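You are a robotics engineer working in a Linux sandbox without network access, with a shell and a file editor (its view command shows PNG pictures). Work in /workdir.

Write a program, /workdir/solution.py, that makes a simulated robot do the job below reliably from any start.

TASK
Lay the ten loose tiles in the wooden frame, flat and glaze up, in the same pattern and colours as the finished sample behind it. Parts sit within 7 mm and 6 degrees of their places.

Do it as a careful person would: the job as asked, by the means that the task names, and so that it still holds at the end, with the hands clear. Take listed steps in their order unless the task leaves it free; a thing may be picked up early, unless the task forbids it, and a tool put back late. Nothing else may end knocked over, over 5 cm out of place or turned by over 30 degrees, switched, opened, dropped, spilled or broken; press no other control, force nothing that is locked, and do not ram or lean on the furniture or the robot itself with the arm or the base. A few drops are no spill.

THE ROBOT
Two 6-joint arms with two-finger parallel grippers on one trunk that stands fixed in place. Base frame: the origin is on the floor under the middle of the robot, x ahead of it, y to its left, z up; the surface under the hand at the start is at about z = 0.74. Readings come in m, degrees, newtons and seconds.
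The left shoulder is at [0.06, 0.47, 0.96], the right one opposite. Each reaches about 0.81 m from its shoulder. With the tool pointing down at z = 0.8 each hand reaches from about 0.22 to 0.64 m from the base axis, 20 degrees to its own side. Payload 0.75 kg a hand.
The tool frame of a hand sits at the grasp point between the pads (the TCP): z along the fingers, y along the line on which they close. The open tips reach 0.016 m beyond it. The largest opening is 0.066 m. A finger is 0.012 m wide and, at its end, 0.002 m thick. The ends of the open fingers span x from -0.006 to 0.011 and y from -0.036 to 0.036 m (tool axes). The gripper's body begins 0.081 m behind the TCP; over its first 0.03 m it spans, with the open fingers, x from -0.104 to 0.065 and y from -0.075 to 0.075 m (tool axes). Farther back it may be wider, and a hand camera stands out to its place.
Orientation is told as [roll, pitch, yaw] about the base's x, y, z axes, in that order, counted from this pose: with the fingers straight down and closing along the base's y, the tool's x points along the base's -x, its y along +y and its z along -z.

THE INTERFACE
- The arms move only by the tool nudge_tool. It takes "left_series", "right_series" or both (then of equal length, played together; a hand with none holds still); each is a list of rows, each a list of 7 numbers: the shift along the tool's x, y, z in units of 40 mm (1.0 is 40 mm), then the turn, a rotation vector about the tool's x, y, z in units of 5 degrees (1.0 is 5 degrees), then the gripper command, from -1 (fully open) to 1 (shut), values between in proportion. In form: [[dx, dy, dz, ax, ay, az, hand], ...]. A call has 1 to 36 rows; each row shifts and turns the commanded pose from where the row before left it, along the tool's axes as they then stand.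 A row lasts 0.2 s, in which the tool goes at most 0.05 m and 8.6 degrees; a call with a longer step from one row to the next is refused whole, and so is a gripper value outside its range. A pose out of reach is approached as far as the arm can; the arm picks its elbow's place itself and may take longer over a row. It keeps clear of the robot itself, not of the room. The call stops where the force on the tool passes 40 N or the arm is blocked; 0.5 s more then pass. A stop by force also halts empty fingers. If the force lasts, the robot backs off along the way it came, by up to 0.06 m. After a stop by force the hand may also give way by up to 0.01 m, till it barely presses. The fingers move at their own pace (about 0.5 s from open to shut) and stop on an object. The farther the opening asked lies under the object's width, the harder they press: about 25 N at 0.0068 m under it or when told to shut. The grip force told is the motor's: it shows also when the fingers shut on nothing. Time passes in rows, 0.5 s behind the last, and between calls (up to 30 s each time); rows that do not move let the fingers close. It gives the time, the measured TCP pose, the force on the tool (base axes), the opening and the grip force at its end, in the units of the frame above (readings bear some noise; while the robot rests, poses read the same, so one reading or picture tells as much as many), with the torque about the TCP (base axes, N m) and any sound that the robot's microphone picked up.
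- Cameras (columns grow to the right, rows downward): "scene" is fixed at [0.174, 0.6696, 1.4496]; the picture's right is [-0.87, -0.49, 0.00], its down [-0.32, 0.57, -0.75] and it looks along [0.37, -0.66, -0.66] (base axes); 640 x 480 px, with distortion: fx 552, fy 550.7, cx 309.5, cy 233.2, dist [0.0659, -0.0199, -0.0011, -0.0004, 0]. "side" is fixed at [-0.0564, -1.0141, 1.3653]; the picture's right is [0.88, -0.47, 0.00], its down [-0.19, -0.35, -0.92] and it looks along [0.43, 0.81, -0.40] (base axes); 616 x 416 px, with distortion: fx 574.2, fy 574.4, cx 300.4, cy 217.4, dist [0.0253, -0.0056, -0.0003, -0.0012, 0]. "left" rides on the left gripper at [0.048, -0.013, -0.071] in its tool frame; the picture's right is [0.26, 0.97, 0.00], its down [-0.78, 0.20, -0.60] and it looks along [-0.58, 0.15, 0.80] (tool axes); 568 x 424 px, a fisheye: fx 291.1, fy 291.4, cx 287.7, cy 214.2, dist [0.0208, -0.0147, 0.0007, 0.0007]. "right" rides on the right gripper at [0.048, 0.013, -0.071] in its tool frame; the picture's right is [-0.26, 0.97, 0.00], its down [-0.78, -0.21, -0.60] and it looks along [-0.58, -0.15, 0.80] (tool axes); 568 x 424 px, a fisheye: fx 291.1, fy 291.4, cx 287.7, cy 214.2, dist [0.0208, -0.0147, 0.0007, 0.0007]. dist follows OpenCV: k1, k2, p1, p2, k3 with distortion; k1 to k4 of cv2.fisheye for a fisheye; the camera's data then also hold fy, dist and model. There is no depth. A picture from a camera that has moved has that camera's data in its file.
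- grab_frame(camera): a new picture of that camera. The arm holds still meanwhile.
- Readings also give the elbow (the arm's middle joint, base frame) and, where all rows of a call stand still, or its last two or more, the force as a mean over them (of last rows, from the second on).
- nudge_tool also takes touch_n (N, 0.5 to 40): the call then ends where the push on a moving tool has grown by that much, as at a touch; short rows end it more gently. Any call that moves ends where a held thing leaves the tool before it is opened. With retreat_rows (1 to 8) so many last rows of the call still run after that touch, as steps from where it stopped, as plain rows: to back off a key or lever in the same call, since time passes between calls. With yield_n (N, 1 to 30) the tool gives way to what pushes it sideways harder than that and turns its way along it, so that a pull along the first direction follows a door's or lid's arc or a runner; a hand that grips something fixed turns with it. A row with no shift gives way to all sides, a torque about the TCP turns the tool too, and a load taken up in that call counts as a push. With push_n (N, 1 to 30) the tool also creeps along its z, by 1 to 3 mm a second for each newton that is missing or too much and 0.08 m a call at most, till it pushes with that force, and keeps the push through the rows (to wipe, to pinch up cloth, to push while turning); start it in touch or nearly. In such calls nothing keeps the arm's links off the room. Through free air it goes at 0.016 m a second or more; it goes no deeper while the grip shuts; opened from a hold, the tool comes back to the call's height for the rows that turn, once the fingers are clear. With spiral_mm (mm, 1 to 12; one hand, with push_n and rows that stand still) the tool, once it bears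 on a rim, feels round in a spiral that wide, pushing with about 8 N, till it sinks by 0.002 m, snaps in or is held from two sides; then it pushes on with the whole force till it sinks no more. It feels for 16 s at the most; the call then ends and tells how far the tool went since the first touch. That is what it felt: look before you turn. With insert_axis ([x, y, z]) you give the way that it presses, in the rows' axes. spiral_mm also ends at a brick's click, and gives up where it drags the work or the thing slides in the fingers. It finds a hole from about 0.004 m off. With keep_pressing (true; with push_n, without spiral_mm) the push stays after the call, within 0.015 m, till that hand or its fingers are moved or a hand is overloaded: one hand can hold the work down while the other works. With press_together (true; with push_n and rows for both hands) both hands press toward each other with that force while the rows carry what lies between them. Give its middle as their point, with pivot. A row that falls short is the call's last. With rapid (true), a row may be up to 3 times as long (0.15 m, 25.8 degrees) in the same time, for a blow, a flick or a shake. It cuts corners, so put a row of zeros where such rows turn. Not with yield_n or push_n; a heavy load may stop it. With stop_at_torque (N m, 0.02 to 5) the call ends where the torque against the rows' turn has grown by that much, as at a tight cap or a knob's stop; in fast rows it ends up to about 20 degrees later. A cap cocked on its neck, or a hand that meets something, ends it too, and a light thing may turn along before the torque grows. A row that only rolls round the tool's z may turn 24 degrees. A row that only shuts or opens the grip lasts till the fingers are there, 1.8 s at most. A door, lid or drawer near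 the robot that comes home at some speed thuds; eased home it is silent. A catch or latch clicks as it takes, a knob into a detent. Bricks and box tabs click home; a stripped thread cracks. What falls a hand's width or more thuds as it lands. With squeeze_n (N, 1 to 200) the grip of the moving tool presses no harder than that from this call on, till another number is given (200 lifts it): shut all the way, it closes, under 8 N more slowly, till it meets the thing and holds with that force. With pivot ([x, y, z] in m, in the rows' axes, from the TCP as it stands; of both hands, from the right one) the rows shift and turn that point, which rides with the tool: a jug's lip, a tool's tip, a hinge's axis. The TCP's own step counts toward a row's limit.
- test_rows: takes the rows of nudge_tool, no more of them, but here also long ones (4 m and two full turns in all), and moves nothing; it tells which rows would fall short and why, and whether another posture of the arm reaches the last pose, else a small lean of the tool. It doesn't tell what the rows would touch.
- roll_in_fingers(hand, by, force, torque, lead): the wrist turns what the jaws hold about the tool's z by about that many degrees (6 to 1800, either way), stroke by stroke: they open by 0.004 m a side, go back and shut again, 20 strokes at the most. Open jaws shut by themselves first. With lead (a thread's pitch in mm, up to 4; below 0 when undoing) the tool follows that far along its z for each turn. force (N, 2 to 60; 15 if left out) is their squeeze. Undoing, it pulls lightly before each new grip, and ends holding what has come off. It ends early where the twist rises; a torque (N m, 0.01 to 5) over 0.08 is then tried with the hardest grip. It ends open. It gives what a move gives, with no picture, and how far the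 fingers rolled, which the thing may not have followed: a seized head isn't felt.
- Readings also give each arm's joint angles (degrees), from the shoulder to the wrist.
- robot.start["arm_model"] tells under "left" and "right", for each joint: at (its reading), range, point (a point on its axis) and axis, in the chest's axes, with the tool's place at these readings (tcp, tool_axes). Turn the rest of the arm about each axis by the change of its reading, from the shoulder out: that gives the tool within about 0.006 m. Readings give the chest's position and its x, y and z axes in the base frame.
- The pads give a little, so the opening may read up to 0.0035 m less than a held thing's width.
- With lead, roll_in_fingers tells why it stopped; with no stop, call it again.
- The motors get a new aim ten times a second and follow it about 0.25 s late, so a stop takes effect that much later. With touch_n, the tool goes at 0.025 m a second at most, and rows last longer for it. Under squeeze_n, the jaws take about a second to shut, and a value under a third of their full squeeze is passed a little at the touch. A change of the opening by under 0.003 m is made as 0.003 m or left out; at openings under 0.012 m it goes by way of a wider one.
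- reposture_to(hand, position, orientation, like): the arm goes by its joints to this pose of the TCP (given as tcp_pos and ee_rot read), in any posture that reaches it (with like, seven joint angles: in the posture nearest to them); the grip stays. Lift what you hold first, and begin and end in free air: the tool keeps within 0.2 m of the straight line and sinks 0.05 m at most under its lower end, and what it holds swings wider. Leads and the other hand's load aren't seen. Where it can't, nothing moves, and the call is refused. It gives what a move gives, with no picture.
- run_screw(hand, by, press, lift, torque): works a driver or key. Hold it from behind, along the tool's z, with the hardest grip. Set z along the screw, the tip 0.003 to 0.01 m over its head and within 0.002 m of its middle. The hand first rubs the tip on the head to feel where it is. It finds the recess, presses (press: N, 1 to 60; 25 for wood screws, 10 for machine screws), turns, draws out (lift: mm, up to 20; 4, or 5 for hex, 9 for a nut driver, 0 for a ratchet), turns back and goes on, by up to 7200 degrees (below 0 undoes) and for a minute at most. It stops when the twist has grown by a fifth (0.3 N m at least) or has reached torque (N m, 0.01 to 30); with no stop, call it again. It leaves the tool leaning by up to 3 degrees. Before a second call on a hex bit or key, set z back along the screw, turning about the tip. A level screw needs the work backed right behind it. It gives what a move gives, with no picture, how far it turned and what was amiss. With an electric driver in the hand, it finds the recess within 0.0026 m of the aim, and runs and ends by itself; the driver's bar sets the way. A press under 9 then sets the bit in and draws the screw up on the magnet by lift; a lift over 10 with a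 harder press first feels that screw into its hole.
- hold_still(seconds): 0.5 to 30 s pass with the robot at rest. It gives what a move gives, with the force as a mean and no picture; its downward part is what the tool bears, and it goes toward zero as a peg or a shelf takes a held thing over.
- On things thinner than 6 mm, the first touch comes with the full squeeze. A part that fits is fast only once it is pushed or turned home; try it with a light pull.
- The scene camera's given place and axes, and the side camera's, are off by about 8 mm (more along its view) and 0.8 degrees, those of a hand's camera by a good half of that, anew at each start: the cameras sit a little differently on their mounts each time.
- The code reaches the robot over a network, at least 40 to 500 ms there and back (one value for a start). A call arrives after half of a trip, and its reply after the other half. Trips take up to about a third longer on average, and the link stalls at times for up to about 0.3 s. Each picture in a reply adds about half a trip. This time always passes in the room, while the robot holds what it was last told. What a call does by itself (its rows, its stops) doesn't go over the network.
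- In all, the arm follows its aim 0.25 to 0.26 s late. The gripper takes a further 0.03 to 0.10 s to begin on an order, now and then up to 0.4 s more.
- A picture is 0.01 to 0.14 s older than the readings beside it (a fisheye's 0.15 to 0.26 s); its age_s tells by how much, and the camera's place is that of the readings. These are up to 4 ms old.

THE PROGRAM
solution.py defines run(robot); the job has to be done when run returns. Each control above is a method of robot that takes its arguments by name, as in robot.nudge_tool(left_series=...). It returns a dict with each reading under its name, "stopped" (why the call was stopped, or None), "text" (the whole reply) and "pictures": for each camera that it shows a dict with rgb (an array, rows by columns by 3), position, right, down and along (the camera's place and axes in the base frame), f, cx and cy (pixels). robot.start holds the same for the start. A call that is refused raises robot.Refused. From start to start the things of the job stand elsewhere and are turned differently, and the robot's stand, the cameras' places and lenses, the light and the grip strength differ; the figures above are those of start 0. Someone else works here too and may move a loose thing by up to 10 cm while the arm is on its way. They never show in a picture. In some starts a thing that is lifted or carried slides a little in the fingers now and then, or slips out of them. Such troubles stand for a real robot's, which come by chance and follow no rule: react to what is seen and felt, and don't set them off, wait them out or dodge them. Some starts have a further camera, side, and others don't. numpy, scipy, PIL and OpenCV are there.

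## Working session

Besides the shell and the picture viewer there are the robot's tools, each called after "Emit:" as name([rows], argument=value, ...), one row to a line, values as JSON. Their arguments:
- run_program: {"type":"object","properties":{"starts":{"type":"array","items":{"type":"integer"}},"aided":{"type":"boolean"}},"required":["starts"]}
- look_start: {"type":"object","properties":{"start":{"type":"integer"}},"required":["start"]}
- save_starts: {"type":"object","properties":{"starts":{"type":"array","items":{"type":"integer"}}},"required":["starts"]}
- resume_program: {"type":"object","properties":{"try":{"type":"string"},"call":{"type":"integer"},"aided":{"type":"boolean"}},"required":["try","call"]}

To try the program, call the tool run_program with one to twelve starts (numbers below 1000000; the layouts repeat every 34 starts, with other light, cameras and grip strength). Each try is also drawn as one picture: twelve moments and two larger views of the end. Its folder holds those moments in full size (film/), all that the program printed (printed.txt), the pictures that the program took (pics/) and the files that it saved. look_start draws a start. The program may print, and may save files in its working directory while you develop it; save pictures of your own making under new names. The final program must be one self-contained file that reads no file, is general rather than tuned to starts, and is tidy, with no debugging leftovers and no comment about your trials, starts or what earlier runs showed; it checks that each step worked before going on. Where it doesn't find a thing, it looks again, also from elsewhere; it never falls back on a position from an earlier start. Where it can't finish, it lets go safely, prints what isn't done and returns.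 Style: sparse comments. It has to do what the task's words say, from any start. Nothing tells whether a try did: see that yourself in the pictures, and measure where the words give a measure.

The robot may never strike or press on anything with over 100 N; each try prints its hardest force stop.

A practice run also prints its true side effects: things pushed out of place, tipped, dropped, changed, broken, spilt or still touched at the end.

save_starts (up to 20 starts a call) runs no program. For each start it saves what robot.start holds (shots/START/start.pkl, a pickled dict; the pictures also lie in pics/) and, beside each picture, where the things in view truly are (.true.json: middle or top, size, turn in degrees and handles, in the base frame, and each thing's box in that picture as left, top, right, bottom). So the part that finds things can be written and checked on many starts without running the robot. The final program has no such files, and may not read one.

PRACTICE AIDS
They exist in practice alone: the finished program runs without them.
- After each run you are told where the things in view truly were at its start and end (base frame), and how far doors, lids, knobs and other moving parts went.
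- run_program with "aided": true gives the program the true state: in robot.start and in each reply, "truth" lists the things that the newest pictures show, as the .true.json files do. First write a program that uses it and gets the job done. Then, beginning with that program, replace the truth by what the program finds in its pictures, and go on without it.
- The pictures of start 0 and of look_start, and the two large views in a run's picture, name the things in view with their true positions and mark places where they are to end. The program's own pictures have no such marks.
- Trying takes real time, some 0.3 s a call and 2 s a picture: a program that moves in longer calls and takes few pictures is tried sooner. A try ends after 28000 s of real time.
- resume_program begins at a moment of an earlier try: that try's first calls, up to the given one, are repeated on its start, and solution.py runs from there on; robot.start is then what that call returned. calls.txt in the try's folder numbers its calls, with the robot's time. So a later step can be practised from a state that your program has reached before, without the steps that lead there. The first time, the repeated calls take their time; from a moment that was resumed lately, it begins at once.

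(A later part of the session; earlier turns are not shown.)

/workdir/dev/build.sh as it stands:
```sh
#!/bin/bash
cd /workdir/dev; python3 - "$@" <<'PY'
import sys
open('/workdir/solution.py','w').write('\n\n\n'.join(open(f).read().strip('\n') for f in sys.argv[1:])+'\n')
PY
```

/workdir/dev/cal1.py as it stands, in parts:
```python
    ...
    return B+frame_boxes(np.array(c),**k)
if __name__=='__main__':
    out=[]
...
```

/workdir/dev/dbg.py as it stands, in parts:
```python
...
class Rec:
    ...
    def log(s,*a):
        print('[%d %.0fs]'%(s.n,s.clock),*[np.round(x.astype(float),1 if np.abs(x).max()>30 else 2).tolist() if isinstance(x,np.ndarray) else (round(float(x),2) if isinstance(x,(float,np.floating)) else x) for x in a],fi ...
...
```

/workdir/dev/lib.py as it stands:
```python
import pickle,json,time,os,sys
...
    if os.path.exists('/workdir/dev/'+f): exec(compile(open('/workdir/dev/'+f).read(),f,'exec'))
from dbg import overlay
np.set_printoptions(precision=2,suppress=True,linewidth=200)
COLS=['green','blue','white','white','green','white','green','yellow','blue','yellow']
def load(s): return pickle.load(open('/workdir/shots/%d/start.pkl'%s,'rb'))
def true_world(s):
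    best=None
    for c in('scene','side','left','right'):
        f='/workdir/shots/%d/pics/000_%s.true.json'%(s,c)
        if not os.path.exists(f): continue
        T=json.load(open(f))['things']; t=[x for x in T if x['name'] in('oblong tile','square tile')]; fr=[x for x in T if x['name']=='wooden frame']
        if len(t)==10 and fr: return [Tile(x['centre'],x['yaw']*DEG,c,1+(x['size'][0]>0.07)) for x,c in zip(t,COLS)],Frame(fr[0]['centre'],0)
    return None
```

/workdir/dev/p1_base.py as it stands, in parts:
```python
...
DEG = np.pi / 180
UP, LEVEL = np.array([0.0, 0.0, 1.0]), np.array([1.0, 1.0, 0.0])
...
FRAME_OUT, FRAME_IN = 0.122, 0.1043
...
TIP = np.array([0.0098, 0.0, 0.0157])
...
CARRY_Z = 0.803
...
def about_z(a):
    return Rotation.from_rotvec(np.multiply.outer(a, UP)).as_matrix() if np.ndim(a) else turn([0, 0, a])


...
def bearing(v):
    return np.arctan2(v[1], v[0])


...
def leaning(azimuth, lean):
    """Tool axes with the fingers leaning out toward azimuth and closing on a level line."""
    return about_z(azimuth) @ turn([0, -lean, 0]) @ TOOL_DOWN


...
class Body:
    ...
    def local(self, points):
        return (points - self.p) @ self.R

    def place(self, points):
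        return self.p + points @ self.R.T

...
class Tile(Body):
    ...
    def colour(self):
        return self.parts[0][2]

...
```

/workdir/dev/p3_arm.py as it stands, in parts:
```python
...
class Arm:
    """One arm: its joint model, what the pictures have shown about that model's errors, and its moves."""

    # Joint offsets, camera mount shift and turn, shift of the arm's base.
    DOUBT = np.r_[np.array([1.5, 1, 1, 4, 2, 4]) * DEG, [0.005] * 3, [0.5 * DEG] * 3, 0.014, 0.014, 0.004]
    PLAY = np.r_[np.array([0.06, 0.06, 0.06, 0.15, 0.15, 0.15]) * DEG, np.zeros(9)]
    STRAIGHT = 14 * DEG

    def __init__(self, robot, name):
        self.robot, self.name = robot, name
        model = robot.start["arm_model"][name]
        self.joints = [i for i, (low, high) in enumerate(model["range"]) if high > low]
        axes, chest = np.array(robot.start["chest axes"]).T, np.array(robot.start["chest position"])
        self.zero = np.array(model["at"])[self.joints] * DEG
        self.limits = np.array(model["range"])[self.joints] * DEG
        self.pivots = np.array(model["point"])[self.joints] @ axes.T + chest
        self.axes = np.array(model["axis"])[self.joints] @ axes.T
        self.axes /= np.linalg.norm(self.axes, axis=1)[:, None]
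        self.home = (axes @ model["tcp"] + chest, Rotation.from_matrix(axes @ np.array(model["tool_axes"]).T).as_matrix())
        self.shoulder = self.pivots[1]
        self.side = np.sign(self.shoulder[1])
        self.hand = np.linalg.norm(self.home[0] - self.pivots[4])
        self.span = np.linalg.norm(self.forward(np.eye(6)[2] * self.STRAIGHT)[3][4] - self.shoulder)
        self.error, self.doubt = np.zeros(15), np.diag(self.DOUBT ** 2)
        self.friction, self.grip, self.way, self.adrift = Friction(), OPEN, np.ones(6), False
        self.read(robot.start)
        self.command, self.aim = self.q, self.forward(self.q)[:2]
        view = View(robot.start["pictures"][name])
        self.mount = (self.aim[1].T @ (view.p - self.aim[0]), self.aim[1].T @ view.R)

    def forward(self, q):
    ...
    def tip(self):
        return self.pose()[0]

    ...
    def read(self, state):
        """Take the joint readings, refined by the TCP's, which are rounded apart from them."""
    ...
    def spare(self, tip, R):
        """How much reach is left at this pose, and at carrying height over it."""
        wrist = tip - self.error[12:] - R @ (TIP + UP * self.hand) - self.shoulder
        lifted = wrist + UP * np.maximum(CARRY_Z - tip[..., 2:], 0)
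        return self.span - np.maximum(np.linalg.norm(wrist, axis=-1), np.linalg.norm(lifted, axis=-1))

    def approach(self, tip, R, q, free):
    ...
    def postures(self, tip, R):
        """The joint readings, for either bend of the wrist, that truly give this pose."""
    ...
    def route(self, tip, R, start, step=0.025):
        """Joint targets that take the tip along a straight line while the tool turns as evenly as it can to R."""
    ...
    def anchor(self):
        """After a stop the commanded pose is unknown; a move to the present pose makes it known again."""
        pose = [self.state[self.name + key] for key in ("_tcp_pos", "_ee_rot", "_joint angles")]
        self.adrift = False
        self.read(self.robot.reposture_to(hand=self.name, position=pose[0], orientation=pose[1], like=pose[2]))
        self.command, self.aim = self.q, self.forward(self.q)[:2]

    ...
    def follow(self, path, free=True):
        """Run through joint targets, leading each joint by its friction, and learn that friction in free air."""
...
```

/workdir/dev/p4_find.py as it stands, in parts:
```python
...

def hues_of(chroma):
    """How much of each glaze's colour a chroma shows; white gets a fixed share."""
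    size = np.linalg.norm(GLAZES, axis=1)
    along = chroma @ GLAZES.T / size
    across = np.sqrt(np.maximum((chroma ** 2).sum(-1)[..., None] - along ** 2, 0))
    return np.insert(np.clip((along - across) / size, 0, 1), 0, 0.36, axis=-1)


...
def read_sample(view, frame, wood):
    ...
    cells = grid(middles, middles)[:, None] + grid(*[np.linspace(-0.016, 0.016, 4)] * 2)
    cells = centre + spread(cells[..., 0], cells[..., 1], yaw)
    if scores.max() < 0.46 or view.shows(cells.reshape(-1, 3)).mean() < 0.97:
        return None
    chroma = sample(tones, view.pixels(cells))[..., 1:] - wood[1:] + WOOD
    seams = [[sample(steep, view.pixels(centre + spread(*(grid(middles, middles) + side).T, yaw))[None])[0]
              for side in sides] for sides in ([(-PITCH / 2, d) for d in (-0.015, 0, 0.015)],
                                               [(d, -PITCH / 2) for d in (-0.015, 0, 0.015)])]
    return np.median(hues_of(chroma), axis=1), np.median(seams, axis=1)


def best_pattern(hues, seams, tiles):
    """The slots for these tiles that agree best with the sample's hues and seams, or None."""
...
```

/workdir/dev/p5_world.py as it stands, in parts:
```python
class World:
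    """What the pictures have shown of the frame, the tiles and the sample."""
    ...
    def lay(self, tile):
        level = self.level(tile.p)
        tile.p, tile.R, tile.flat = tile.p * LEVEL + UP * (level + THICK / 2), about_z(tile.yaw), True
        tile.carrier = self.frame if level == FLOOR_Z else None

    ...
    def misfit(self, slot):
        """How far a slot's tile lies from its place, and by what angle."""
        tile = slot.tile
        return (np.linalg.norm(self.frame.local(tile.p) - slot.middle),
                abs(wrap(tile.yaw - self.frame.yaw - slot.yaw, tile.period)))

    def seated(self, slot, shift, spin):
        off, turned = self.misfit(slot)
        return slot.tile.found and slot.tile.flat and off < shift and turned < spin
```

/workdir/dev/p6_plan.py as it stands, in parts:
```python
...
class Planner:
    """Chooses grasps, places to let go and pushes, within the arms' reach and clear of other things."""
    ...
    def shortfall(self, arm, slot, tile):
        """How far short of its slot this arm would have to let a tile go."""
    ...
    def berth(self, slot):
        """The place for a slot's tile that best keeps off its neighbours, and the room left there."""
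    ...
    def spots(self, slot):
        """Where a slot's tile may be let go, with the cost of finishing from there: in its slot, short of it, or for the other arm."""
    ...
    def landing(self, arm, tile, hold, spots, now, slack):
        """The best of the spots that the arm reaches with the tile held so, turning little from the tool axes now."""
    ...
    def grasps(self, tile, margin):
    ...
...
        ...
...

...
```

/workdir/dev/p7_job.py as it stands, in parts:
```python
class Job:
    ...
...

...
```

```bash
            for edge in (0.011, 0.018, 0.025):
                aside = np.clip(0, *(tile.local(berth) @ across + np.array([edge - within, within - edge])))
                push = self.stance(tile, across * aside - normal * tile.half, normal, normal, gain + 0.0005, margin)
                if push:
                    return push
        return None

    def downhill(self, tile, goal, extra, margin):
        """A push on the raised side of a propped tile, on to the goal and that much farther."""
        normals = [heading(k * np.pi / 2) for k in range(4)]
        normals.sort(key=lambda normal: tile.R[2] @ (normal * tile.half) - 0.5 * np.clip(tile.local(goal) @ normal, -0.01, 0.01))
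        for normal in normals[:2]:
            length = np.clip((goal - tile.p) @ heading(bearing(tile.R @ normal)), 0, 0.02) + extra
            push = self.stance(tile, -normal * tile.half, normal, normal, length, margin)
            if push:
                return push
        return None

    def next_move(self, slot, margin):
        """The grasp or push that brings a slot's tile nearer to its place, or None."""
        frame, tile = self.world.frame, slot.tile
        (berth, room), (off, turned) = self.berth(slot), self.world.misfit(slot)

        def error(places, yaws):
            spin = np.abs(wrap(yaws - frame.yaw - slot.yaw, tile.period))
            return np.abs((places - berth) @ frame.R[:, :2]).sum(1) + 0.8 * spin * np.linalg.norm(tile.half)

        def lack(places, yaws):
            return np.min([self.lack(arm, tile, places, yaws) for arm in self.arms], axis=0)

        if room < ROOM and off > 0.02 and slot.widened < 5 and (push := self.widen(slot, berth, margin)):
            slot.widened += 1
            return push
        slot.tries += 1
        if not tile.flat and off < 0.018 and turned < 15 * DEG and slot.tries % 5:
            if push := self.downhill(tile, berth, 0.003 + turned * tile.half[0], margin):
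                return push
        grasp = self.transfer(slot, margin)
        if tile.flat and tile.carrier is frame:
            cost = push_cost(error(tile.p[None], np.array([tile.yaw]))[0])
            if (grasp is None or cost < 2 + grasp.cost - self.jitter(slot)) and (push := self.shove(tile, error, margin)):
                return push
        if grasp or self.world.seated(slot, *LOOSE):
            return grasp
        return self.shove(tile, lack, margin) if tile.flat else self.downhill(tile, tile.p, 0.015, margin)
E
cat > p7_job.py <<'E'
class Job:
    def __init__(self, robot):
        self.robot = robot
        self.arms = [Arm(robot, name) for name in ("left", "right")]
        self.cameras = [name for name in ("scene", "side") if name in robot.start["pictures"]]
        self.arm = self.world = self.plan = self.held = self.hold = None
        self.stirred = []

    def picture(self, camera):
        return View(self.robot.grab_frame(camera=camera)["pictures"][camera])

    def glance(self, camera):
        """Look through a fixed camera."""
        view, world = self.picture(camera), self.world
        align(view, world.bodies, world.bodies, {view: full_root(0.014, DEG)}, ((30, 100), (6, 10), (3, 1)))
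        return view if world.observe(view, full_root(0.003, 0.2 * DEG), []) else None

    def look(self, *watched, wide=False):
        """Look through the working hand's camera and bring the arm's model and the world up to date."""
        arm, world, tile = self.arm, self.world, self.held
        view = self.picture(arm.name)
        if tile and arm.gap < WIDTH - 0.01:
            self.let_slip()
            raise Upset("the tile slipped out")
        if wide:
            steady = [body for body in world.bodies if body is not tile]
            edges = align(view, steady, steady, {view: arm.sight(view)}, ((70, 300), (16, 30), (4, 1)))
            if edges and edges.fit.mean() > 0.3:
                arm.learn(edges.moved[view])
        root, held = arm.sight(view), None
        if tile:
            p, R, _ = arm.pose()
            tile.p, tile.R, tile.carrier = p + R @ self.hold[0], R @ self.hold[1], view
            axes = tile.R @ about_z(np.pi / 2 * (abs(self.hold[1][1, 0]) > 0.7))
            held = tile, np.kron(np.eye(2), axes) * [0.004, 0.001, 0.003, 1.5 * DEG, 5 * DEG, 1.5 * DEG]
            align(view, world.bodies, [tile], dict([held]), ((40, 80), (10, 10)))
        for other in self.stirred:
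            world.refit(view, other)
        near = [body for body in world.bodies if any(np.linalg.norm(body.p - other.p) < 0.2 for other in self.stirred)]
        edges = world.observe(view, root, world.bodies if wide else [*watched, *near], held)
        self.stirred = []
        if edges:
            arm.learn(edges.moved[view], edges.narrow[view])
            if tile:
                (p, R, _), (eye, axes) = arm.pose(), arm.camera()
                Q = axes @ view.R.T
                self.hold = R.T @ (eye + Q @ (tile.p - view.p) - p), R.T @ Q @ tile.R
        else:
            arm.sight(view)
        world.review(view)
        for body in watched:
            if body.found and (body.shown < 3 or body.fit < 0.3) and not world.refit(view, body):
                body.found = False
        if not all(body.found for body in (world.frame, *watched)):
            raise Upset("something has moved")
        return view if edges else None

    def let_slip(self):
        tile, self.held = self.held, None
        tile.p, tile.found, tile.carrier = self.arm.tip * LEVEL + UP * FLOOR_Z, False, None

    def travel(self, tip, R, opening=None):
        """Rise, cross high enough over everything and come down to a pose."""
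        arm, path = self.arm, None
        boxes = self.world.boxes(self.held) if self.world else []
        points = hand_points(OPEN, 0.005)
        if self.held:
            points = np.vstack([points, self.hold[0] + self.held.corners @ self.hold[1].T])
        if opening is not None and arm.tip[2] < CARRY_Z - 0.012:
            self.rise()
        arm.grip = arm.grip if opening is None else opening
        for height in (CARRY_Z, 0.825, 0.86, 0.91):
            over = np.r_[tip[:2], max(tip[2], height)]
            if path and not arm.postures(over, R):
                break
            up = arm.line(arm.tip + UP * max(height - arm.tip[2], 0), 0.012)
            across = arm.route(over, R, up[-1])
            path = up + up[-1:] + across + (across[-1:] + arm.route(tip, R, across[-1], 0.015) if over[2] > tip[2] else [])
            if min(clearance(p + points @ Q.T, boxes) for p, Q, _ in map(arm.pose, across)) > 0.009:
                break
        arm.follow(path)

    def rise(self, back=np.zeros(3)):
        """Back off and lift the hand straight up to carrying height."""
        arm = self.arm
        tip = arm.tip + back
        up = arm.line(tip) if back.any() else []
        arm.follow(up + [arm.approach(np.r_[tip[:2], z], arm.pose()[1], arm.q, [0, 1, 2])
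                         for z in np.linspace(tip[2], max(CARRY_Z, tip[2]), 5)[1:]])

    def settle(self, point, R, offset=np.zeros(3), slack=0.001, free=True):
        """Bring a point that rides with the hand to a place: with the wrist if need be, then finely without it."""
        arm = self.arm
        p, Q, _ = arm.pose()
        twist = turn_of(R @ Q.T)
        if free and (abs(twist[2]) > DEG or np.linalg.norm(twist) > 2.5 * DEG or np.linalg.norm(point - Q @ offset - p) > 0.015):
            arm.follow(arm.route(point - R @ offset + UP * 0.004, R, arm.q, 0.01))
        for _ in range(2):
            p, Q, _ = arm.pose()
            if np.linalg.norm(point - Q @ offset - p) > slack:
                arm.follow(arm.line(point - Q @ offset), free)

    def park(self):
        if self.arm:
            self.travel(np.array([0.25, 0.45 * self.arm.side, 0.98]), TOOL_DOWN, None if self.held else OPEN)
            self.arm = None

    def use(self, arm):
        if arm is not self.arm:
            self.park()
            self.arm = arm

    def visit(self, arm, spot, height, azimuth, lean):
        """Hold the open hand over a spot, or as near to it as the arm reaches."""
        self.use(arm)
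        tip, R = np.r_[spot[:2], height], leaning(-arm.side * azimuth * DEG, lean * DEG)
        while arm.spare(tip, R) < 0.02:
            tip = tip + 0.01 * heading(bearing(arm.shoulder - tip))
        self.travel(tip, R, None if self.held else OPEN)

    def find_frame(self):
        """Find the frame through a fixed camera, or else through a hand's; all else is placed relative to it."""
        ahead = np.array([0.55, 0, 0])
        for camera in self.cameras + self.arms:
            if camera in self.arms:
                self.visit(camera, ahead - [0.12, 0, 0], 0.95, 30, 20)
                view = self.picture(camera.name)
            else:
                view = self.picture(camera)
            frame = frame_in(view, ahead, 0.3)
            if frame and frame.fit > 0.4:
                align(view, [frame], [frame], {view: full_root(0.008, 0.8 * DEG), frame: flat_root(0.03, 3 * DEG)}, ((4, 1), (3, 1)))
                self.world = World(frame)
                return self.world.discover(view, [BOARD_Z + THICK])
        raise Stuck("the frame was not found")

    def take_stock(self, view):
        if view:
            self.world.discover(view, [BOARD_Z + THICK])
            self.world.study(view)

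    def survey(self):
        """Calibrate both arms on the kit, find all tiles and read the sample."""
        world = self.world
        for arm in self.arms:
            tips = []
            for x, y, *stance in ((-0.09, 0.26, 0.92, 0, 0), (-0.07, 0.09, 0.88, 20, 30), (-0.06, 0.22, 0.84, 90, 35)):
                self.visit(arm, world.frame.p + [x, y * arm.side, 0], *stance)
                view = self.look(wide=True)
                self.take_stock(view)
                tips.append(seen_tip(view or self.picture(arm.name), arm))
            arm.learn_tip(np.median(tips, axis=0))
        more = itertools.product(((0.9, -30, 10), (0.86, 50, 25), (0.95, 0, -10)), (0.34, 0.18), self.arms)
        for camera in [*self.cameras, *more, None]:
            reading = world.pattern()
            if reading and reading[1] == 0 and len(world.readings) > 1:
                break
            if camera in self.cameras:
                self.park()
                self.take_stock(self.glance(camera))
            elif camera:
                stance, y, arm = camera
                self.visit(arm, world.frame.p + [-0.06, y * arm.side, 0], *stance)
                self.take_stock(self.look(wide=True))
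        if not reading or reading[1] > 1:
            raise Stuck("the tiles and the sample could not be matched")
        world.tiles = world.bodies[1:]
        self.plan = Planner(world, self.arms, reading[0])

    def search(self, lost):
        """Look for a lost thing round its last place, then from elsewhere."""
        world = self.world
        near, far = sorted(self.arms, key=lambda arm: np.linalg.norm(arm.shoulder - lost.p))
        near, far = (self.arm, self.arm) if self.held else (near, far)
        looks = [(near, lost.p - [0.03, 0, 0], 0.9, 0, 5), (near, lost.p + [0, 0.05 * near.side, 0], 0.88, 70, 15),
                 (far, lost.p - [0.05, 0, 0], 0.92, 40, 20)]
        looks += [(arm, world.frame.p + [-0.08, y * arm.side, 0], 0.93, azimuth, 5)
                  for azimuth in (0, 45) for arm in (near, far) for y in (0.1, 0.3)]
        for stance in looks:
            self.visit(*stance)
            if lost is world.frame:
                view = self.picture(self.arm.name)
                self.arm.sight(view)
                world.refind_frame(view)
            elif view := self.look():
                world.discover(view, np.array([BOARD_Z, FLOOR_Z - 0.005, FLOOR_Z, FLOOR_Z + 0.008]) + THICK)
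            if lost.found:
                return
        raise Stuck("the frame was lost" if lost is world.frame else "a %s tile was lost" % lost.colour)

    def hover(self, arm, tile, tip, R, opening):
        """Go over the place of a grasp or push and check that the tile is still as planned for."""
        before = tile.place(tile.corners)
        self.use(arm)
        self.travel(np.r_[tip[:2], max(CARRY_Z, tip[2] + 0.025)], R, opening)
        self.look(tile)
        if np.abs(tile.place(tile.corners) - before).max() > 0.005:
            raise Upset("the tile lies otherwise than thought")

    def pick(self, grasp):
        arm, tile = grasp.arm, grasp.tile
        self.hover(arm, tile, tile.place(grasp.point), tile.R @ grasp.axes, grasp.opening)
        tip, R = tile.place(grasp.point), tile.R @ grasp.axes
        self.settle(tip + UP * 0.011, R, slack=0.0015)
        self.stirred = [tile]
        for _ in range(3):
            self.settle(tip, R, slack=0.0012, free=False)
            self.look(tile)
            tip, miss = tile.place(grasp.point), tile.place(grasp.point) - arm.tip
            if np.linalg.norm(miss) > 0.009:
                raise Upset("the fingers are not round the tile")
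            if abs(miss[2]) < 0.0015 and np.linalg.norm(miss) < 0.003:
                break
        arm.fingers(0)
        if not WIDTH - 0.005 < arm.gap < WIDTH + 0.004:
            self.stirred = [tile]
            arm.fingers(grasp.opening)
            raise Upset("the grasp failed")
        p, R, _ = arm.pose()
        self.held, self.hold = tile, (R.T @ (tile.p - p) * [1, 0, 1], R.T @ tile.R)
        tile.carrier = None
        self.rise()
        self.look()

    def release_height(self, landing):
        """How far over its landing a tile has to be let go for the opening fingers to clear everything."""
        points = np.vstack([hand_points(WIDTH), hand_points(RELEASE)]) - self.hold[0]
        lifts = np.arange(0.002, 0.03, 0.0005)
        clear = clearance(landing.place + lifts[:, None, None] * UP + points @ landing.R.T, self.world.boxes(self.held)) > 0.0016
        return lifts[clear].min(initial=lifts[-1])

    def set_down(self, slot):
        arm, tile, plan = self.arm, self.held, self.plan

        def aim():
            landing = plan.landing(arm, tile, self.hold, plan.spots(slot), arm.pose()[1], 0.0015)
            if landing.cost == np.inf:
                raise Stuck("there is no place to set a tile down")
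            return landing

        def miss(landing):
            p, R, _ = arm.pose()
            offsets = self.hold[0] + tile.corners @ self.hold[1].T
            return np.abs((p + offsets @ R.T - landing.place - (offsets - self.hold[0]) @ landing.R.T)[:, :2]).max()

        landing = aim()
        self.travel((landing.place - landing.R @ self.hold[0]) * LEVEL + UP * CARRY_Z, landing.R)
        self.look()
        landing = aim()
        for hovering in (True, False):
            for _ in range(3):
                if miss(landing) > (0.03 if hovering else 0.004):
                    raise Upset("the tile is not over its place")
                lift = self.release_height(landing)
                lift = max(lift + 0.004, THICK + 0.0035) if hovering else lift
                self.settle(landing.place + UP * lift, landing.R, self.hold[0], 0.0008, hovering)
                self.look()
                landing = aim()
                if miss(landing) < 0.0014:
                    break
        p, R, _ = arm.pose()
        tile.p, tile.R = p + R @ self.hold[0], R @ self.hold[1]
        self.world.lay(tile)
        self.held, self.stirred = None, [tile]
        arm.fingers(RELEASE)
        self.rise()
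        self.look(tile)

    def push(self, push):
        arm, tile, frame = push.arm, push.tile, self.world.frame

        def start():
            return tile.place(push.contact - push.way * push.standoff) - push.nose

        self.hover(arm, tile, start(), push.axes, 0)
        self.settle(start() + UP * 0.01, push.axes, slack=0.0015)
        self.settle(start(), push.axes, free=False)
        self.look(tile)
        if arm.tip[2] > start()[2] + 0.003:
            self.stirred = [tile]
            raise Upset("the fingers did not get down beside the tile")
        way, touch = tile.R @ push.way, tile.place(push.contact)
        end = touch + way * max((frame.place(push.end) - touch) @ way, 0) - push.nose
        self.stirred = [tile]
        arm.follow(arm.line(end, 0.004), False)
        if (end - arm.tip) @ way > 0.0012:
            arm.follow(arm.line(end, 0.004), False)
        self.rise(-way * 0.003)
        self.look(tile)

    def recover(self):
        """Get the hand up and clear after an upset, and see how things stand."""
        arm = self.arm
        if self.held and arm.gap < WIDTH - 0.01:
            self.let_slip()
        self.rise()
        if arm.adrift:
            arm.anchor()
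        if self.world.frame.found:
            self.look()

    def advance(self, slot):
        self.plan.arm = self.arm
        for margin in (0.003, 0.0015, 0.0):
            move = self.plan.next_move(slot, margin)
            if move:
                return self.push(move) if isinstance(move, Push) else self.pick(move)
            if self.world.seated(slot, *LOOSE):
                slot.done = True
                return
        raise Stuck("there is no way to move %s" % slot)

    def inspect(self):
        """Look the finished work over with both hands."""
        world = self.world
        for arm in sorted(self.arms, key=lambda arm: arm is not self.arm):
            self.visit(arm, world.frame.p + [-0.04, 0.05 * arm.side, 0], 0.87, 45, 25)
            self.stirred = list(world.tiles)
            self.look()

    def open_slots(self):
        for slot in self.plan.slots:
            slot.done = self.world.seated(slot, *(LOOSE if slot.done or slot.tries > 5 else TIGHT)) and slot.tile is not self.held
        return [slot for slot in self.plan.slots if not slot.done]

    def lay_tiles(self):
        world, inspected, upset = self.world, False, False
        for _ in range(200):
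            try:
                if upset:
                    upset = False
                    self.recover()
                slots = self.open_slots()
                lost = [body for body in (world.frame, *world.tiles) if not body.found]
                if lost and (lost[0] is world.frame or not self.held):
                    self.search(lost[0])
                elif self.held:
                    self.set_down(next(slot for slot in slots if slot.tile is self.held))
                elif slots:
                    slot = min(slots, key=lambda slot: np.abs(world.frame.local(slot.tile.p)).max() > FRAME_OUT + 0.01)
                    if slot.tries > 24:
                        raise Stuck("%s would not go in" % slot)
                    inspected = False
                    self.advance(slot)
                elif inspected:
                    return
                else:
                    self.inspect()
                    inspected = True
            except (Upset, self.robot.Refused):
                upset = True
        raise Stuck("the tiles would not stay in place")

    def withdraw(self):
        """Set down anything held where the hand is and take the hand away."""
        if self.held:
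            arm = self.arm
            middle = arm.tip + arm.pose()[1] @ self.hold[0]
            drop = self.world.support(self.held) - 0.003
            arm.follow(arm.line(arm.tip - UP * np.clip(drop, 0, middle[2] - BOARD_Z)), False)
            arm.fingers(RELEASE)
            self.held = None
        self.park()

    def run(self):
        for arm in self.arms:
            self.arm = arm
            self.park()
        self.find_frame()
        self.survey()
        self.lay_tiles()


def run(robot):
    job = Job(robot)
    try:
        job.run()
        print("All tiles are laid.")
    except (Stuck, Upset, robot.Refused) as trouble:
        left = [str(slot) for slot in job.open_slots()] if job.plan else ["all tiles"]
        print("Stopped, as %s. Not laid: %s." % (trouble, "; ".join(left) or "none"))
    job.withdraw()
E
sed -i 's/^import functools/import collections\nimport functools/; s/^SAMPLE_SLOPE, SAMPLE_Z = .*/&\nTIGHT, LOOSE = (0.0048, 3 * DEG), (0.006, 4.8 * DEG)  # a tile is laid within the first, and left alone within the second/' p1_base.py
sed -i "s/for f in('p1_base.py','p2_vision.py','p3_arm.py','p4_find.py'):/for f in('p1_base.py','p2_vision.py','p3_arm.py','p4_find.py','p5_world.py','p6_plan.py','p7_job.py'):/" lib.py
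cat > t_smp.py <<'E'
from lib import *
V=pickle.load(open('views.pkl','rb')); PAT='YWBYWWGGWGGWGGBW'; H=[]; res={}
for s,c,p,R,fit,n in V:
    if fit<0.5: continue
    tiles,frame=true_world(s); v=View(load(s)['pictures'][c]); v.p,v.R=p,R
    wood=wood_tone(v,tiles+[frame],frame)
    r=None if wood is None else read_sample(v,frame,wood)
    if r: H.append(r[0]); res.setdefault(s,[]).append(r)
H=np.array(H); idx=np.array(['WYGB'.index(k) for k in PAT]); print(len(H))
wrong=H.copy(); wrong[:,:,0]=0; wrong[:,np.arange(16),idx]=0; print('wrong hue max',np.sort(wrong.max((1,2)))[-8:])
for k in(1,2,3): print(COLOURS[k],np.percentile(H[:,idx==k,k],[2,10,50]))
for s,L in res.items():
    h=np.max([r[0] for r in L],0); got=''.join('WYGB'[k] for k in h.argmax(1))
    t0=time.time(); sl=best_pattern(h,np.mean([r[1] for r in L],0),true_world(s)[0])
    key=[(x.colour[0],x.spots.tolist()) for x in sl]
    if s==0: ref=key; print(key,time.time()-t0)
    if got!=PAT or key!=ref: print(s,len(L),got,key==ref)
print([len(res.get(s,[])) for s in range(40)])
E
python3 t_smp.py
```

```text
90
wrong hue max [0.08 0.08 0.09 0.09 0.09 0.09 0.11 0.11]
yellow [0.12 0.35 0.86]
green [0.09 0.42 0.74]
blue [0.06 0.3  0.77]
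[('y', [[0, 0]]), ('w', [[0, 1], [1, 1]]), ('b', [[0, 2]]), ('y', [[0, 3]]), ('w', [[1, 0], [2, 0]]), ('g', [[1, 2], [1, 3]]), ('g', [[2, 1], [2, 2]]), ('w', [[2, 3], [3, 3]]), ('g', [[3, 0], [3, 1]]), ('b', [[3, 2]])] 0.020671606063842773
1 1 WWWWWWGGWGGWGGBW True
9 1 WWWWWWWWWWWWGWWW False
[4, 1, 3, 2, 3, 2, 3, 1, 0, 1, 3, 2, 2, 3, 2, 1, 3, 2, 2, 3, 3, 2, 2, 3, 0, 3, 2, 3, 3, 2, 2, 2, 3, 3, 2, 3, 2, 2, 2, 3]
```

```bash
cd /workdir/dev; python3 - <<'E'
s=open('p4_find.py').read()
s=s.replace('''def hues_of(chroma):
    """How much of each glaze's colour a chroma shows; white gets a fixed share."""''','''def hues_of(chroma, white=0.36):
    """How much of each glaze's colour a chroma shows; white gets a fixed share."""''').replace("0, 1), 0, 0.36, axis=-1)","0, 1), 0, white, axis=-1)")
s=s.replace("np.median(hues_of(chroma), axis=1)","np.median(hues_of(chroma, 0.22), axis=1)")
open('p4_find.py','w').write(s)
E
cat > t_plan.py <<'E'
from lib import *
import copy
PAT='YWBYWWGGWGGWGGBW'; HU=np.eye(4)[['WYGB'.index(k) for k in PAT]]
rng=np.random.default_rng(1)
def trial(s,shift=(0,0),verbose=True):
    st=load(s)
    class Rb: start=st
    arms=[Arm(Rb,h) for h in('left','right')]
    tiles,frame=true_world(s)
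    for b in tiles+[frame]: b.p[:2]+=shift
    w=World(frame); w.tiles=tiles
    job=Job(Rb); job.world=w; job.plan=plan=Planner(w,arms,best_pattern(HU,np.zeros((2,16)),tiles)); out=[]
    def shove(t,c,d,L,depth=0):
        for _ in range(int(L/0.0005)):
            r=t.R@(c*LEVEL); g=0.5*t.half@t.half; I=g+r@r; t.p=t.p+0.0005*(g*d+r*(r@d))/I; t.R=about_z(0.0005*np.cross(r,d)[2]/I)@t.R
            relax(t)
    def relax(t0):
        for it in range(6):
            hit=False
            for t in [x for x in tiles if x.carrier is frame]:
                P=t.place(t.rim)
                for o in [x for x in tiles if x is not t and x.carrier is frame]+[frame]:
                    q=o.local(P)[:,:2]
                    if o is frame: pen=np.abs(q)-FRAME_IN; i,k=np.unravel_index(pen.argmax(),pen.shape); n=-np.sign(q[i,k])*o.R[:,k]; d=pen[i,k]
                    else:
                        pen=o.half[:2]-np.abs(q); i=pen.min(1).argmax(); k=pen[i].argmin(); n=np.sign(q[i,k])*o.R[:,k]; d=pen[i,k]
                    if d>2e-5:
                        hit=True
                        for b,sg in([(t,1)] if o is frame else[(t,.5),(o,-.5)]):
                            r=(P[i]-b.p)*LEVEL; g=0.5*b.half@b.half; m=np.cross(r,n)[2]; f=sg*d/(1+m*m/g); b.p=b.p+f*n; b.R=about_z(f*m/g)@b.R
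            if not hit: break
    for it in range(60):
        slots=job.open_slots()
        if not slots: break
        slot=slots[0]
        for margin in(0.003,0.0015,0):
            m=plan.next_move(slot,margin)
            if m or w.seated(slot,*LOOSE): break
        if m is None:
            if w.seated(slot,*LOOSE): slot.done=True; out.append('accept'); continue
            out.append('STUCK '+str(slot)); break
        plan.arm=m.arm; t=m.tile; nm=m.arm.name[0].upper()+':'+t.colour[0]
        if isinstance(m,Grasp):
            hold=-m.point@m.axes,m.axes.T; b,room=plan.berth(slot); l=plan.landing(m.arm,t,hold,plan.spots(slot),t.R@m.axes,0.0015)
            t.p=l.place+rng.normal(size=3)*0.0005; t.R=about_z(rng.normal()*0.4*DEG)@l.R@hold[1]; w.lay(t); relax(t)
            out.append('\n  %s%d%d lean%d back%d az%d short%d room%.1f'%(nm,*slot.spots[0],np.arccos(-l.R[2,2])/DEG,np.linalg.norm(m.point[:2])*1e3,bearing(l.R[:,2])/DEG,np.linalg.norm(l.place-b)*1e3,room*1e3))
        else:
            L=np.linalg.norm(frame.place(m.end)-t.place(m.contact)); d=t.R@m.way
            shove(t,m.contact+np.cross(UP,m.way)*rng.normal()*0.0015,d,L+rng.normal()*0.001); w.lay(t)
            out.append('[%s%s push%d@%d az%d lean%d]'%(nm,'' if t is slot.tile else'*',L*1e3,bearing(d)/DEG,bearing(m.axes[:,2])/DEG,np.arccos(-m.axes[2,2])/DEG))
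    mis=np.array([w.misfit(x) for x in plan.slots])*[1e3,1/DEG]
    print(s,shift,'moves',it,'max',mis.max(0),*(out if verbose else[o for o in out if 'STUCK' in o]))
if __name__=='__main__':
    for s in sys.argv[1:]:
        t0=time.time(); trial(int(s)); print(time.time()-t0)
E
python3 t_plan.py 0 14 5
```

```text
0 (0, 0) moves 13 max [377.64  87.  ] 
  R:b02 lean29 back0 az0 short89 room2.7 
  R:b02 lean29 back0 az0 short89 room2.7 
  R:b02 lean35 back0 az0 short48 room2.7 [R:b push28@0 az17 lean47] [R:b push20@2 az16 lean47] 
  L:y00 lean41 back0 az0 short0 room2.7 [R:b* push4@89 az37 lean47] 
  R:y03 lean47 back0 az0 short0 room2.7 [L:b* push8@-90 az-39 lean47] [L:y* push3@89 az-11 lean47] 
  R:w01 lean35 back0 az89 short88 room2.7 
  L:w01 lean41 back13 az0 short0 room2.7 [R:w* push3@89 az42 lean47] STUCK the green tile at row 2, column 3
1.5815789699554443
14 (0, 0) moves 59 max [377.64  90.  ] 
  R:b02 lean29 back0 az0 short128 room2.7 [R:b push27@19 az17 lean36] [R:b push27@19 az16 lean36] [R:b push28@9 az15 lean47] [R:b push27@0 az40 lean47] [R:b push19@0 az38 lean47] 
  R:y03 lean29 back0 az0 short97 room0.7 [R:y push28@0 az14 lean36] [R:y push27@3 az13 lean36] [R:y push28@-1 az11 lean47] [R:y push16@0 az35 lean47] 
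  L:y00 lean35 back0 az0 short62 room2.7 [L:y push27@0 az-11 lean36] [L:y push27@-2 az-9 lean47] [L:y push8@4 az-7 lean47] 
  R:w01 lean41 back0 az89 short114 room1.2 
  R:w01 lean41 back0 az89 short114 room1.2 
  R:w01 lean41 back0 az89 short114 room1.2 
  R:w01 lean41 back0 az89 short114 room1.2 
  R:w01 lean35 back13 az89 short114 room1.2 
  R:w01 lean41 back13 az89 short114 room1.2 
  R:w01 lean41 back0 az89 short114 room1.2 
  R:w01 lean35 back23 az89 short114 room1.2 
  R:w01 lean35 back23 az89 short114 room1.2 
  R:w01 lean41 back0 az89 short114 room1.2 
  R:w01 lean35 back13 az89 short114 room1.2 
  R:w01 lean35 back23 az89 short114 room1.2 
  R:w01 lean47 back0 az89 short114 room1.2 
  R:w01 lean41 back0 az89 short114 room1.2 
  R:w01 lean35 back13 az89 short114 room1.2 
  R:w01 lean35 back13 az89 short114 room1.2 
  R:w01 lean41 back13 az89 short114 room1.2 
  R:w01 lean35 back23 az89 short114 room1.2 
  R:w01 lean35 back23 az89 short114 room1.2 
  R:w01 lean47 back13 az89 short106 room1.2 
  R:w01 lean41 back23 az89 short106 room1.2 
  R:w01 lean47 back23 az89 short97 room1.2 
  R:w01 lean47 back23 az89 short97 room1.2 
  R:w01 lean41 back34 az89 short97 room1.2 
  R:w01 lean47 back23 az89 short97 room1.2 
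  R:w01 lean47 back23 az89 short97 room1.2 
  R:w01 lean47 back23 az89 short97 room1.2 [R:w push27@21 az16 lean36] [R:w push28@29 az15 lean47] [R:w push27@28 az40 lean47] [R:w push27@2 az41 lean47] [R:w push27@-9 az41 lean47] [R:w push27@-9 az41 lean47] [L:w push28@10 az-12 lean47] [L:w push27@-10 az-40 lean47] [L:w push27@10 az-12 lean47] [L:w push27@-10 az-40 lean47] [L:w push28@10 az-12 lean47] [L:w push28@-10 az-40 lean47] [L:w push27@10 az-12 lean47] [L:w push27@-10 az-40 lean47] [L:w push28@10 az-12 lean47] [L:w push28@-10 az-40 lean47] [L:w push27@10 az-12 lean47] [L:w push28@-10 az-40 lean47]
7.477135181427002
5 (0, 0) moves 13 max [377.64  87.  ] 
  L:y00 lean35 back0 az0 short61 room2.7 [L:y push28@0 az-17 lean36] [L:y push28@1 az-15 lean47] [L:y push6@-10 az-14 lean47] 
  R:y03 lean35 back0 az0 short0 room2.7 
  R:b02 lean47 back0 az0 short0 room2.2 
  R:g12 lean29 back13 az89 short0 room2.6 [R:b* push6@-89 az37 lean47] [R:b* push2@-90 az37 lean47] [R:g* push2@-90 az15 lean36] 
  R:w01 lean47 back34 az0 short0 room1.9 [L:y* push5@0 az-14 lean47] [L:w* push2@-90 az-41 lean47] STUCK the white tile at row 2, column 1
1.3892290592193604
```

```bash
cd /workdir/dev; cat > d1.py <<'E'
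from t_plan import *
st=load(0)
class Rb: start=st
arms=[Arm(Rb,h) for h in('left','right')]
tiles,frame=true_world(0); w=World(frame); w.tiles=tiles; plan=Planner(w,arms,best_pattern(HU,np.zeros((2,16)),tiles))
slot=plan.slots[0]; t=slot.tile; print(slot,t.p,[plan.shortfall(a,slot,t) for a in arms])
sp=plan.spots(slot); o=[]
for g in plan.grasps(t,0.003):
    hold=-g.point@g.axes,g.axes.T; l=plan.landing(g.arm,t,hold,sp,t.R@g.axes,SLACK)
    o.append((g.cost+l.cost,g.cost,g.arm.name,g.point*1e3,np.arccos(-g.axes[2,2])/DEG,l.place*1e3,len(g.arm.postures(t.place(g.point),t.R@g.axes)),len(g.arm.postures(l.place-l.R@hold[0]+UP*0.005,l.R))))
o.sort(key=lambda x:x[0])
for x in o[:6]: print(x)
a=arms[1]
for x in(0.5,0.55,0.58,0.6,0.61): print(x,a.spare(np.array([x,-0.016,0.774]),leaning(0,47*DEG)),[q/DEG for q in a.postures(np.array([x,-0.016,0.774]),leaning(0,47*DEG))])
E
python3 d1.py
```

```text
the blue tile at row 1, column 3 [ 0.59 -0.34  0.76] [np.float64(0.05), np.float64(0.008)]
(np.float64(2.2224632675260634), np.float64(0.5000000000000001), 'right', array([ -0., -11.,   0.]), np.float64(47.0), array([615.6, -16.2, 769. ]), 2, 0)
(np.float64(2.290921542520461), np.float64(0.2750000000000001), 'right', array([-0. , -5.5,  0. ]), np.float64(47.0), array([609.6, -16.2, 769. ]), 2, 0)
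(np.float64(2.379542900205553), np.float64(0.5000000000000001), 'right', array([11., -0.,  0.]), np.float64(47.0), array([615.6, -16.2, 769. ]), 2, 0)
(np.float64(2.4480011751999506), np.float64(0.2750000000000001), 'right', array([ 5.5, -0. ,  0. ]), np.float64(47.0), array([609.6, -16.2, 769. ]), 2, 0)
(np.float64(2.509384577847523), np.float64(0.2000000000000001), 'right', array([0., 0., 0.]), np.float64(47.0), array([603.6, -16.2, 769. ]), 2, 0)
(np.float64(2.666464210527012), np.float64(0.2000000000000001), 'right', array([0., 0., 0.]), np.float64(47.0), array([603.6, -16.2, 769. ]), 2, 0)
0.5 0.06658591486011178 [array([ 57.51,  55.3 ,  65.53, -58.03,  46.61,  94.68]), array([ 57.5 ,  55.33,  65.48, 121.99, -46.61, -85.35])]
0.55 0.038205175646016554 [array([ 53.24,  61.7 ,  52.23, -52.68,  47.41,  83.97]), array([ 53.23,  61.73,  52.17, 127.34, -47.42, -96.07])]
0.58 0.019786750826567112 []
0.6 0.006987193110186585 []
0.61 0.00044106047051550856 []
```

```bash
cd /workdir/dev; cat > d2.py <<'E'
from lib import *
st=load(0); m=st['arm_model']['right']; print(m['range'],m['at'])
class Rb: start=st
a=Arm(Rb,'right')
for z in(0.90,0.92,0.93,0.95,0.97,0.99):
    row=[]
    for lim in(65,68,70,90):
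        best=0
        for q2 in np.arange(40,lim+.1,0.5):
            P=np.array([a.forward(np.r_[0,q2*DEG,q3*DEG,0,0,0])[3][4]-a.shoulder for q3 in np.arange(14,90,4)])
            if P[-1,2]<z-0.96<P[0,2]: best=max(best,np.interp(-(z-0.96),-P[:,2],P[:,0]))
        row.append(best*1e3)
    print(z,np.array(row))
import glob
for f in glob.glob('../runs/00[45]_*/log.pkl'):
    L=pickle.load(open(f,'rb')); 
    import re
    txt=str(L); v=[[float(x) for x in m.split(',')] for m in re.findall(r"joint angles'?: \[([^\]]*)\]",txt)]
    print(f,np.array(v).max(0) if v else type(L))
E
python3 d2.py; grep -o "'[^']*short[^']*'" ../runs/004_start0/printed.txt | head; ls old; grep -n "limits\|lim" old/*.py | head
```

```text
[[-175.0, 175.0], [-104.0, 70.0], [0.0, 0.0], [2.0, 178.0], [-175.0, 175.0], [-105.0, 126.0], [-175.0, 175.0]] [51.34, 13.2, 0.0, 74.3, 0.29, 93.24, 51.02]
0.9 [565.85 576.46 582.49 602.62]
0.92 [574.86 584.11 589.31 604.22]
0.93 [578.72 587.37 592.18 604.77]
0.95 [585.24 592.69 596.73 605.37]
0.97 [590.25 596.57 599.87 605.31]
0.99 [593.85 599.06 601.64 604.88]
../runs/005_start1/log.pkl [ 58.   53.    0.  132.4  49.1  89.9  77.5]
../runs/005_start8/log.pkl [ 60.   53.9   0.  132.5  49.4  97.6  78.3]
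../runs/004_start0/log.pkl [ 51.2  61.2   0.  113.6   0.6 107.3 139.7]
../runs/005_start0/log.pkl [ 60.9  53.    0.  132.3  49.2  98.6  77.6]
p1_base.py
p2_vision.py
p3_arm.py
p4_find.py
old/p3_arm.py:52:        self.limits = np.array(model["range"])[self.joints] * DEG
old/p3_arm.py:150:            within = np.abs(goal - self.limits.mean(1)) < np.ptp(self.limits, axis=1) / 2 - 5 * DEG
```

```bash
cd /workdir/dev; python3 - <<'E'
s=open('p3_arm.py').read()
s=s.replace('''        self.span = np.linalg.norm(self.forward(np.eye(6)[2] * self.STRAIGHT)[3][4] - self.shoulder)
''','''        self.upper, self.fore = np.linalg.norm(np.diff(self.pivots[[1, 2, 4]], axis=0), axis=1)
''')
s=s.replace('''        """How much reach is left at this pose, and at carrying height over it."""
        wrist = tip - self.error[12:] - R @ (TIP + UP * self.hand) - self.shoulder
        lifted = wrist + UP * np.maximum(CARRY_Z - tip[..., 2:], 0)
        return self.span - np.maximum(np.linalg.norm(wrist, axis=-1), np.linalg.norm(lifted, axis=-1))
''','''        """How much reach is left at this pose; low down, the shoulder's limit cuts it short."""
        wrist = tip - self.error[12:] - R @ (TIP + UP * self.hand) - self.shoulder
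        out, up = np.linalg.norm(wrist[..., :2], axis=-1), wrist[..., 2]
        tilt = np.minimum(np.arctan2(out, up), self.limits[1, 1] - self.MARGIN[1] + self.error[1])
        return self.fore - np.hypot(out - self.upper * np.sin(tilt), up - self.upper * np.cos(tilt))
''')
s=s.replace("    STRAIGHT = 14 * DEG\n","    MARGIN = np.array([5, 0.7, 5, 5, 5, 5]) * DEG\n    STRAIGHT = 14 * DEG\n")
s=s.replace("/ 2 - 5 * DEG","/ 2 - self.MARGIN")
open('p3_arm.py','w').write(s)
E
cat > e4.py <<'E'
def run(robot):
    a=Arm(robot,'right'); a.MARGIN=np.array([5,-20,5,5,5,5])*DEG; R=leaning(0,47*DEG)
    print(a.upper,a.fore,a.pivots*1e3)
    a.follow(a.route(np.array([0.55,-0.04,0.80]),R,a.q))
    for x in(0.59,0.60,0.61,0.62,0.63,0.635,0.64,0.645):
        t=np.array([x,-0.04,0.795]); path=a.route(t,R,a.q,0.005); a.follow(path,False)
        print(x,'goal',np.round(path[-1][:3]/DEG,1),'cmd',np.round(a.command[:3]/DEG,1),'got',np.round(a.q[:3]/DEG,1),np.round((a.tip-t)*1e3,1),a.state['stopped'])
    t=np.array([0.55,-0.04,0.82]); a.follow(a.route(t,R,a.q),False); print(np.round((a.tip-t)*1e3,1),np.round((a.q-a.command)/DEG,1))
    q=a.q; a.anchor(); print(np.round((a.q-q)/DEG,2),a.state['stopped'])
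    for t in([0.5,-0.2,0.85],[0.55,-0.04,0.82]):
        a.follow(a.route(np.array(t),R,a.q),False); print(np.round((a.tip-t)*1e3,1),np.round((a.q-a.command)/DEG,1))
E
./build.sh p1_base.py p2_vision.py p3_arm.py e4.py
```

```text
(no output)
```

Emit:
run_program(starts=[0], aided=true)

```text
start 0: the program ran to its end; ended at 24 s after 13 calls; force stops 0; side effects: none; picture: runs/009_start0/film.png
truly, at the start (base frame, m): oblong tile middle [0.465, 0.245, 0.757], turned -87.0 degrees; square tile middle [0.5, 0.36, 0.757], turned -85.0 degrees; oblong tile middle [0.55, -0.225, 0.757], turned -92.0 degrees; oblong tile middle [0.635, 0.245, 0.757], turned -93.0 degrees; oblong tile middle [0.635, -0.225, 0.757], turned -88.0 degrees; oblong tile middle [0.465, -0.225, 0.757], turned -86.0 degrees; oblong tile middle [0.563, 0.227, 0.757], turned -85.0 degrees; square tile middle [0.61, 0.362, 0.757], turned 53.0 degrees; square tile middle [0.595, -0.34, 0.757], turned -87.0 degrees; square tile middle [0.495, -0.317, 0.757], turned 95.0 degrees; wooden frame middle [0.545, 0.01, 0.761], turned -90.0 degrees; tile kit board middle [0.555, 0.01, 0.746], turned -90.0 degrees
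truly, at the end (base frame, m): oblong tile middle [0.465, 0.245, 0.757], turned -87.0 degrees; square tile middle [0.5, 0.36, 0.757], turned -85.0 degrees; oblong tile middle [0.55, -0.225, 0.757], turned -92.0 degrees; oblong tile middle [0.635, 0.245, 0.757], turned -93.0 degrees; oblong tile middle [0.635, -0.225, 0.757], turned -88.0 degrees; oblong tile middle [0.465, -0.225, 0.757], turned -86.0 degrees; oblong tile middle [0.563, 0.227, 0.757], turned -85.0 degrees; square tile middle [0.61, 0.362, 0.757], turned 53.0 degrees; square tile middle [0.595, -0.34, 0.757], turned -87.0 degrees; square tile middle [0.495, -0.317, 0.757], turned 95.0 degrees; wooden frame middle [0.545, 0.01, 0.761], turned -90.0 degrees; tile kit board middle [0.555, 0.01, 0.746], turned -90.0 degrees; finished sample middle [0.825, 0.01, 0.868], turned -90.0 degrees
0.3058834581993606 0.2999480621707698 [[  60.1 -469.9  912. ]
 [  60.1 -469.9  960.1]
 [ 139.1 -371.1 1238.6]
 [ 263.9 -215.1 1247.3]
 [ 326.3 -137.1 1251.6]
 [ 325.1 -137.8 1146.9]]
0.59 goal [48.6 61.2 49. ] cmd [48.5 61.2 49. ] got [48.6 61.3 48.5] [-0.9  0.4  0.3] None
0.6 goal [47.9 63.2 44.9] cmd [47.8 63.2 44.9] got [47.8 63.3 44.3] [-0.7  0.1  0.8] None
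0.61 goal [47.1 65.5 40.1] cmd [47.  65.6 40.1] got [47.2 66.  38.9] [-0.4  1.   0.5] None
0.62 goal [46.4 68.4 34.4] cmd [46.3 68.4 34.4] got [46.4 69.  32.8] [-0.5  0.9  0.2] None
0.63 goal [45.7 72.3 26.5] cmd [45.6 72.3 26.5] got [46.  70.  29.2] [-3.7  1.8  9.4] None
0.635 goal [45.4 75.3 20.3] cmd [45.3 75.4 20.2] got [45.8 70.1 28.5] [-6.6  1.5 12.2] None
0.64 goal [45.  78.5 14. ] cmd [44.9 78.6 14. ] got [45.4 70.1 29.3] [-8.7 -0.4  8.2] None
0.645 goal [44.5 78.7 14. ] cmd [44.4 78.7 14. ] got [44.9 70.1 29. ] [-7.4  0.6 11.7] None
[-8.7  0.2 -0.7] [ 0.5 -0.   2.  -0.2 -0.6  1.1]
[-0.01  0.45  0.21  0.19  0.   -0.19] None
[-1.7 -2.  -5.7] [ 0.1  1.3  0.2 -0.7 -0.   0.8]
[-2.  -2.7 -4.4] [-0.1 -0.   0.7 -0.3 -0.   0.3]
```

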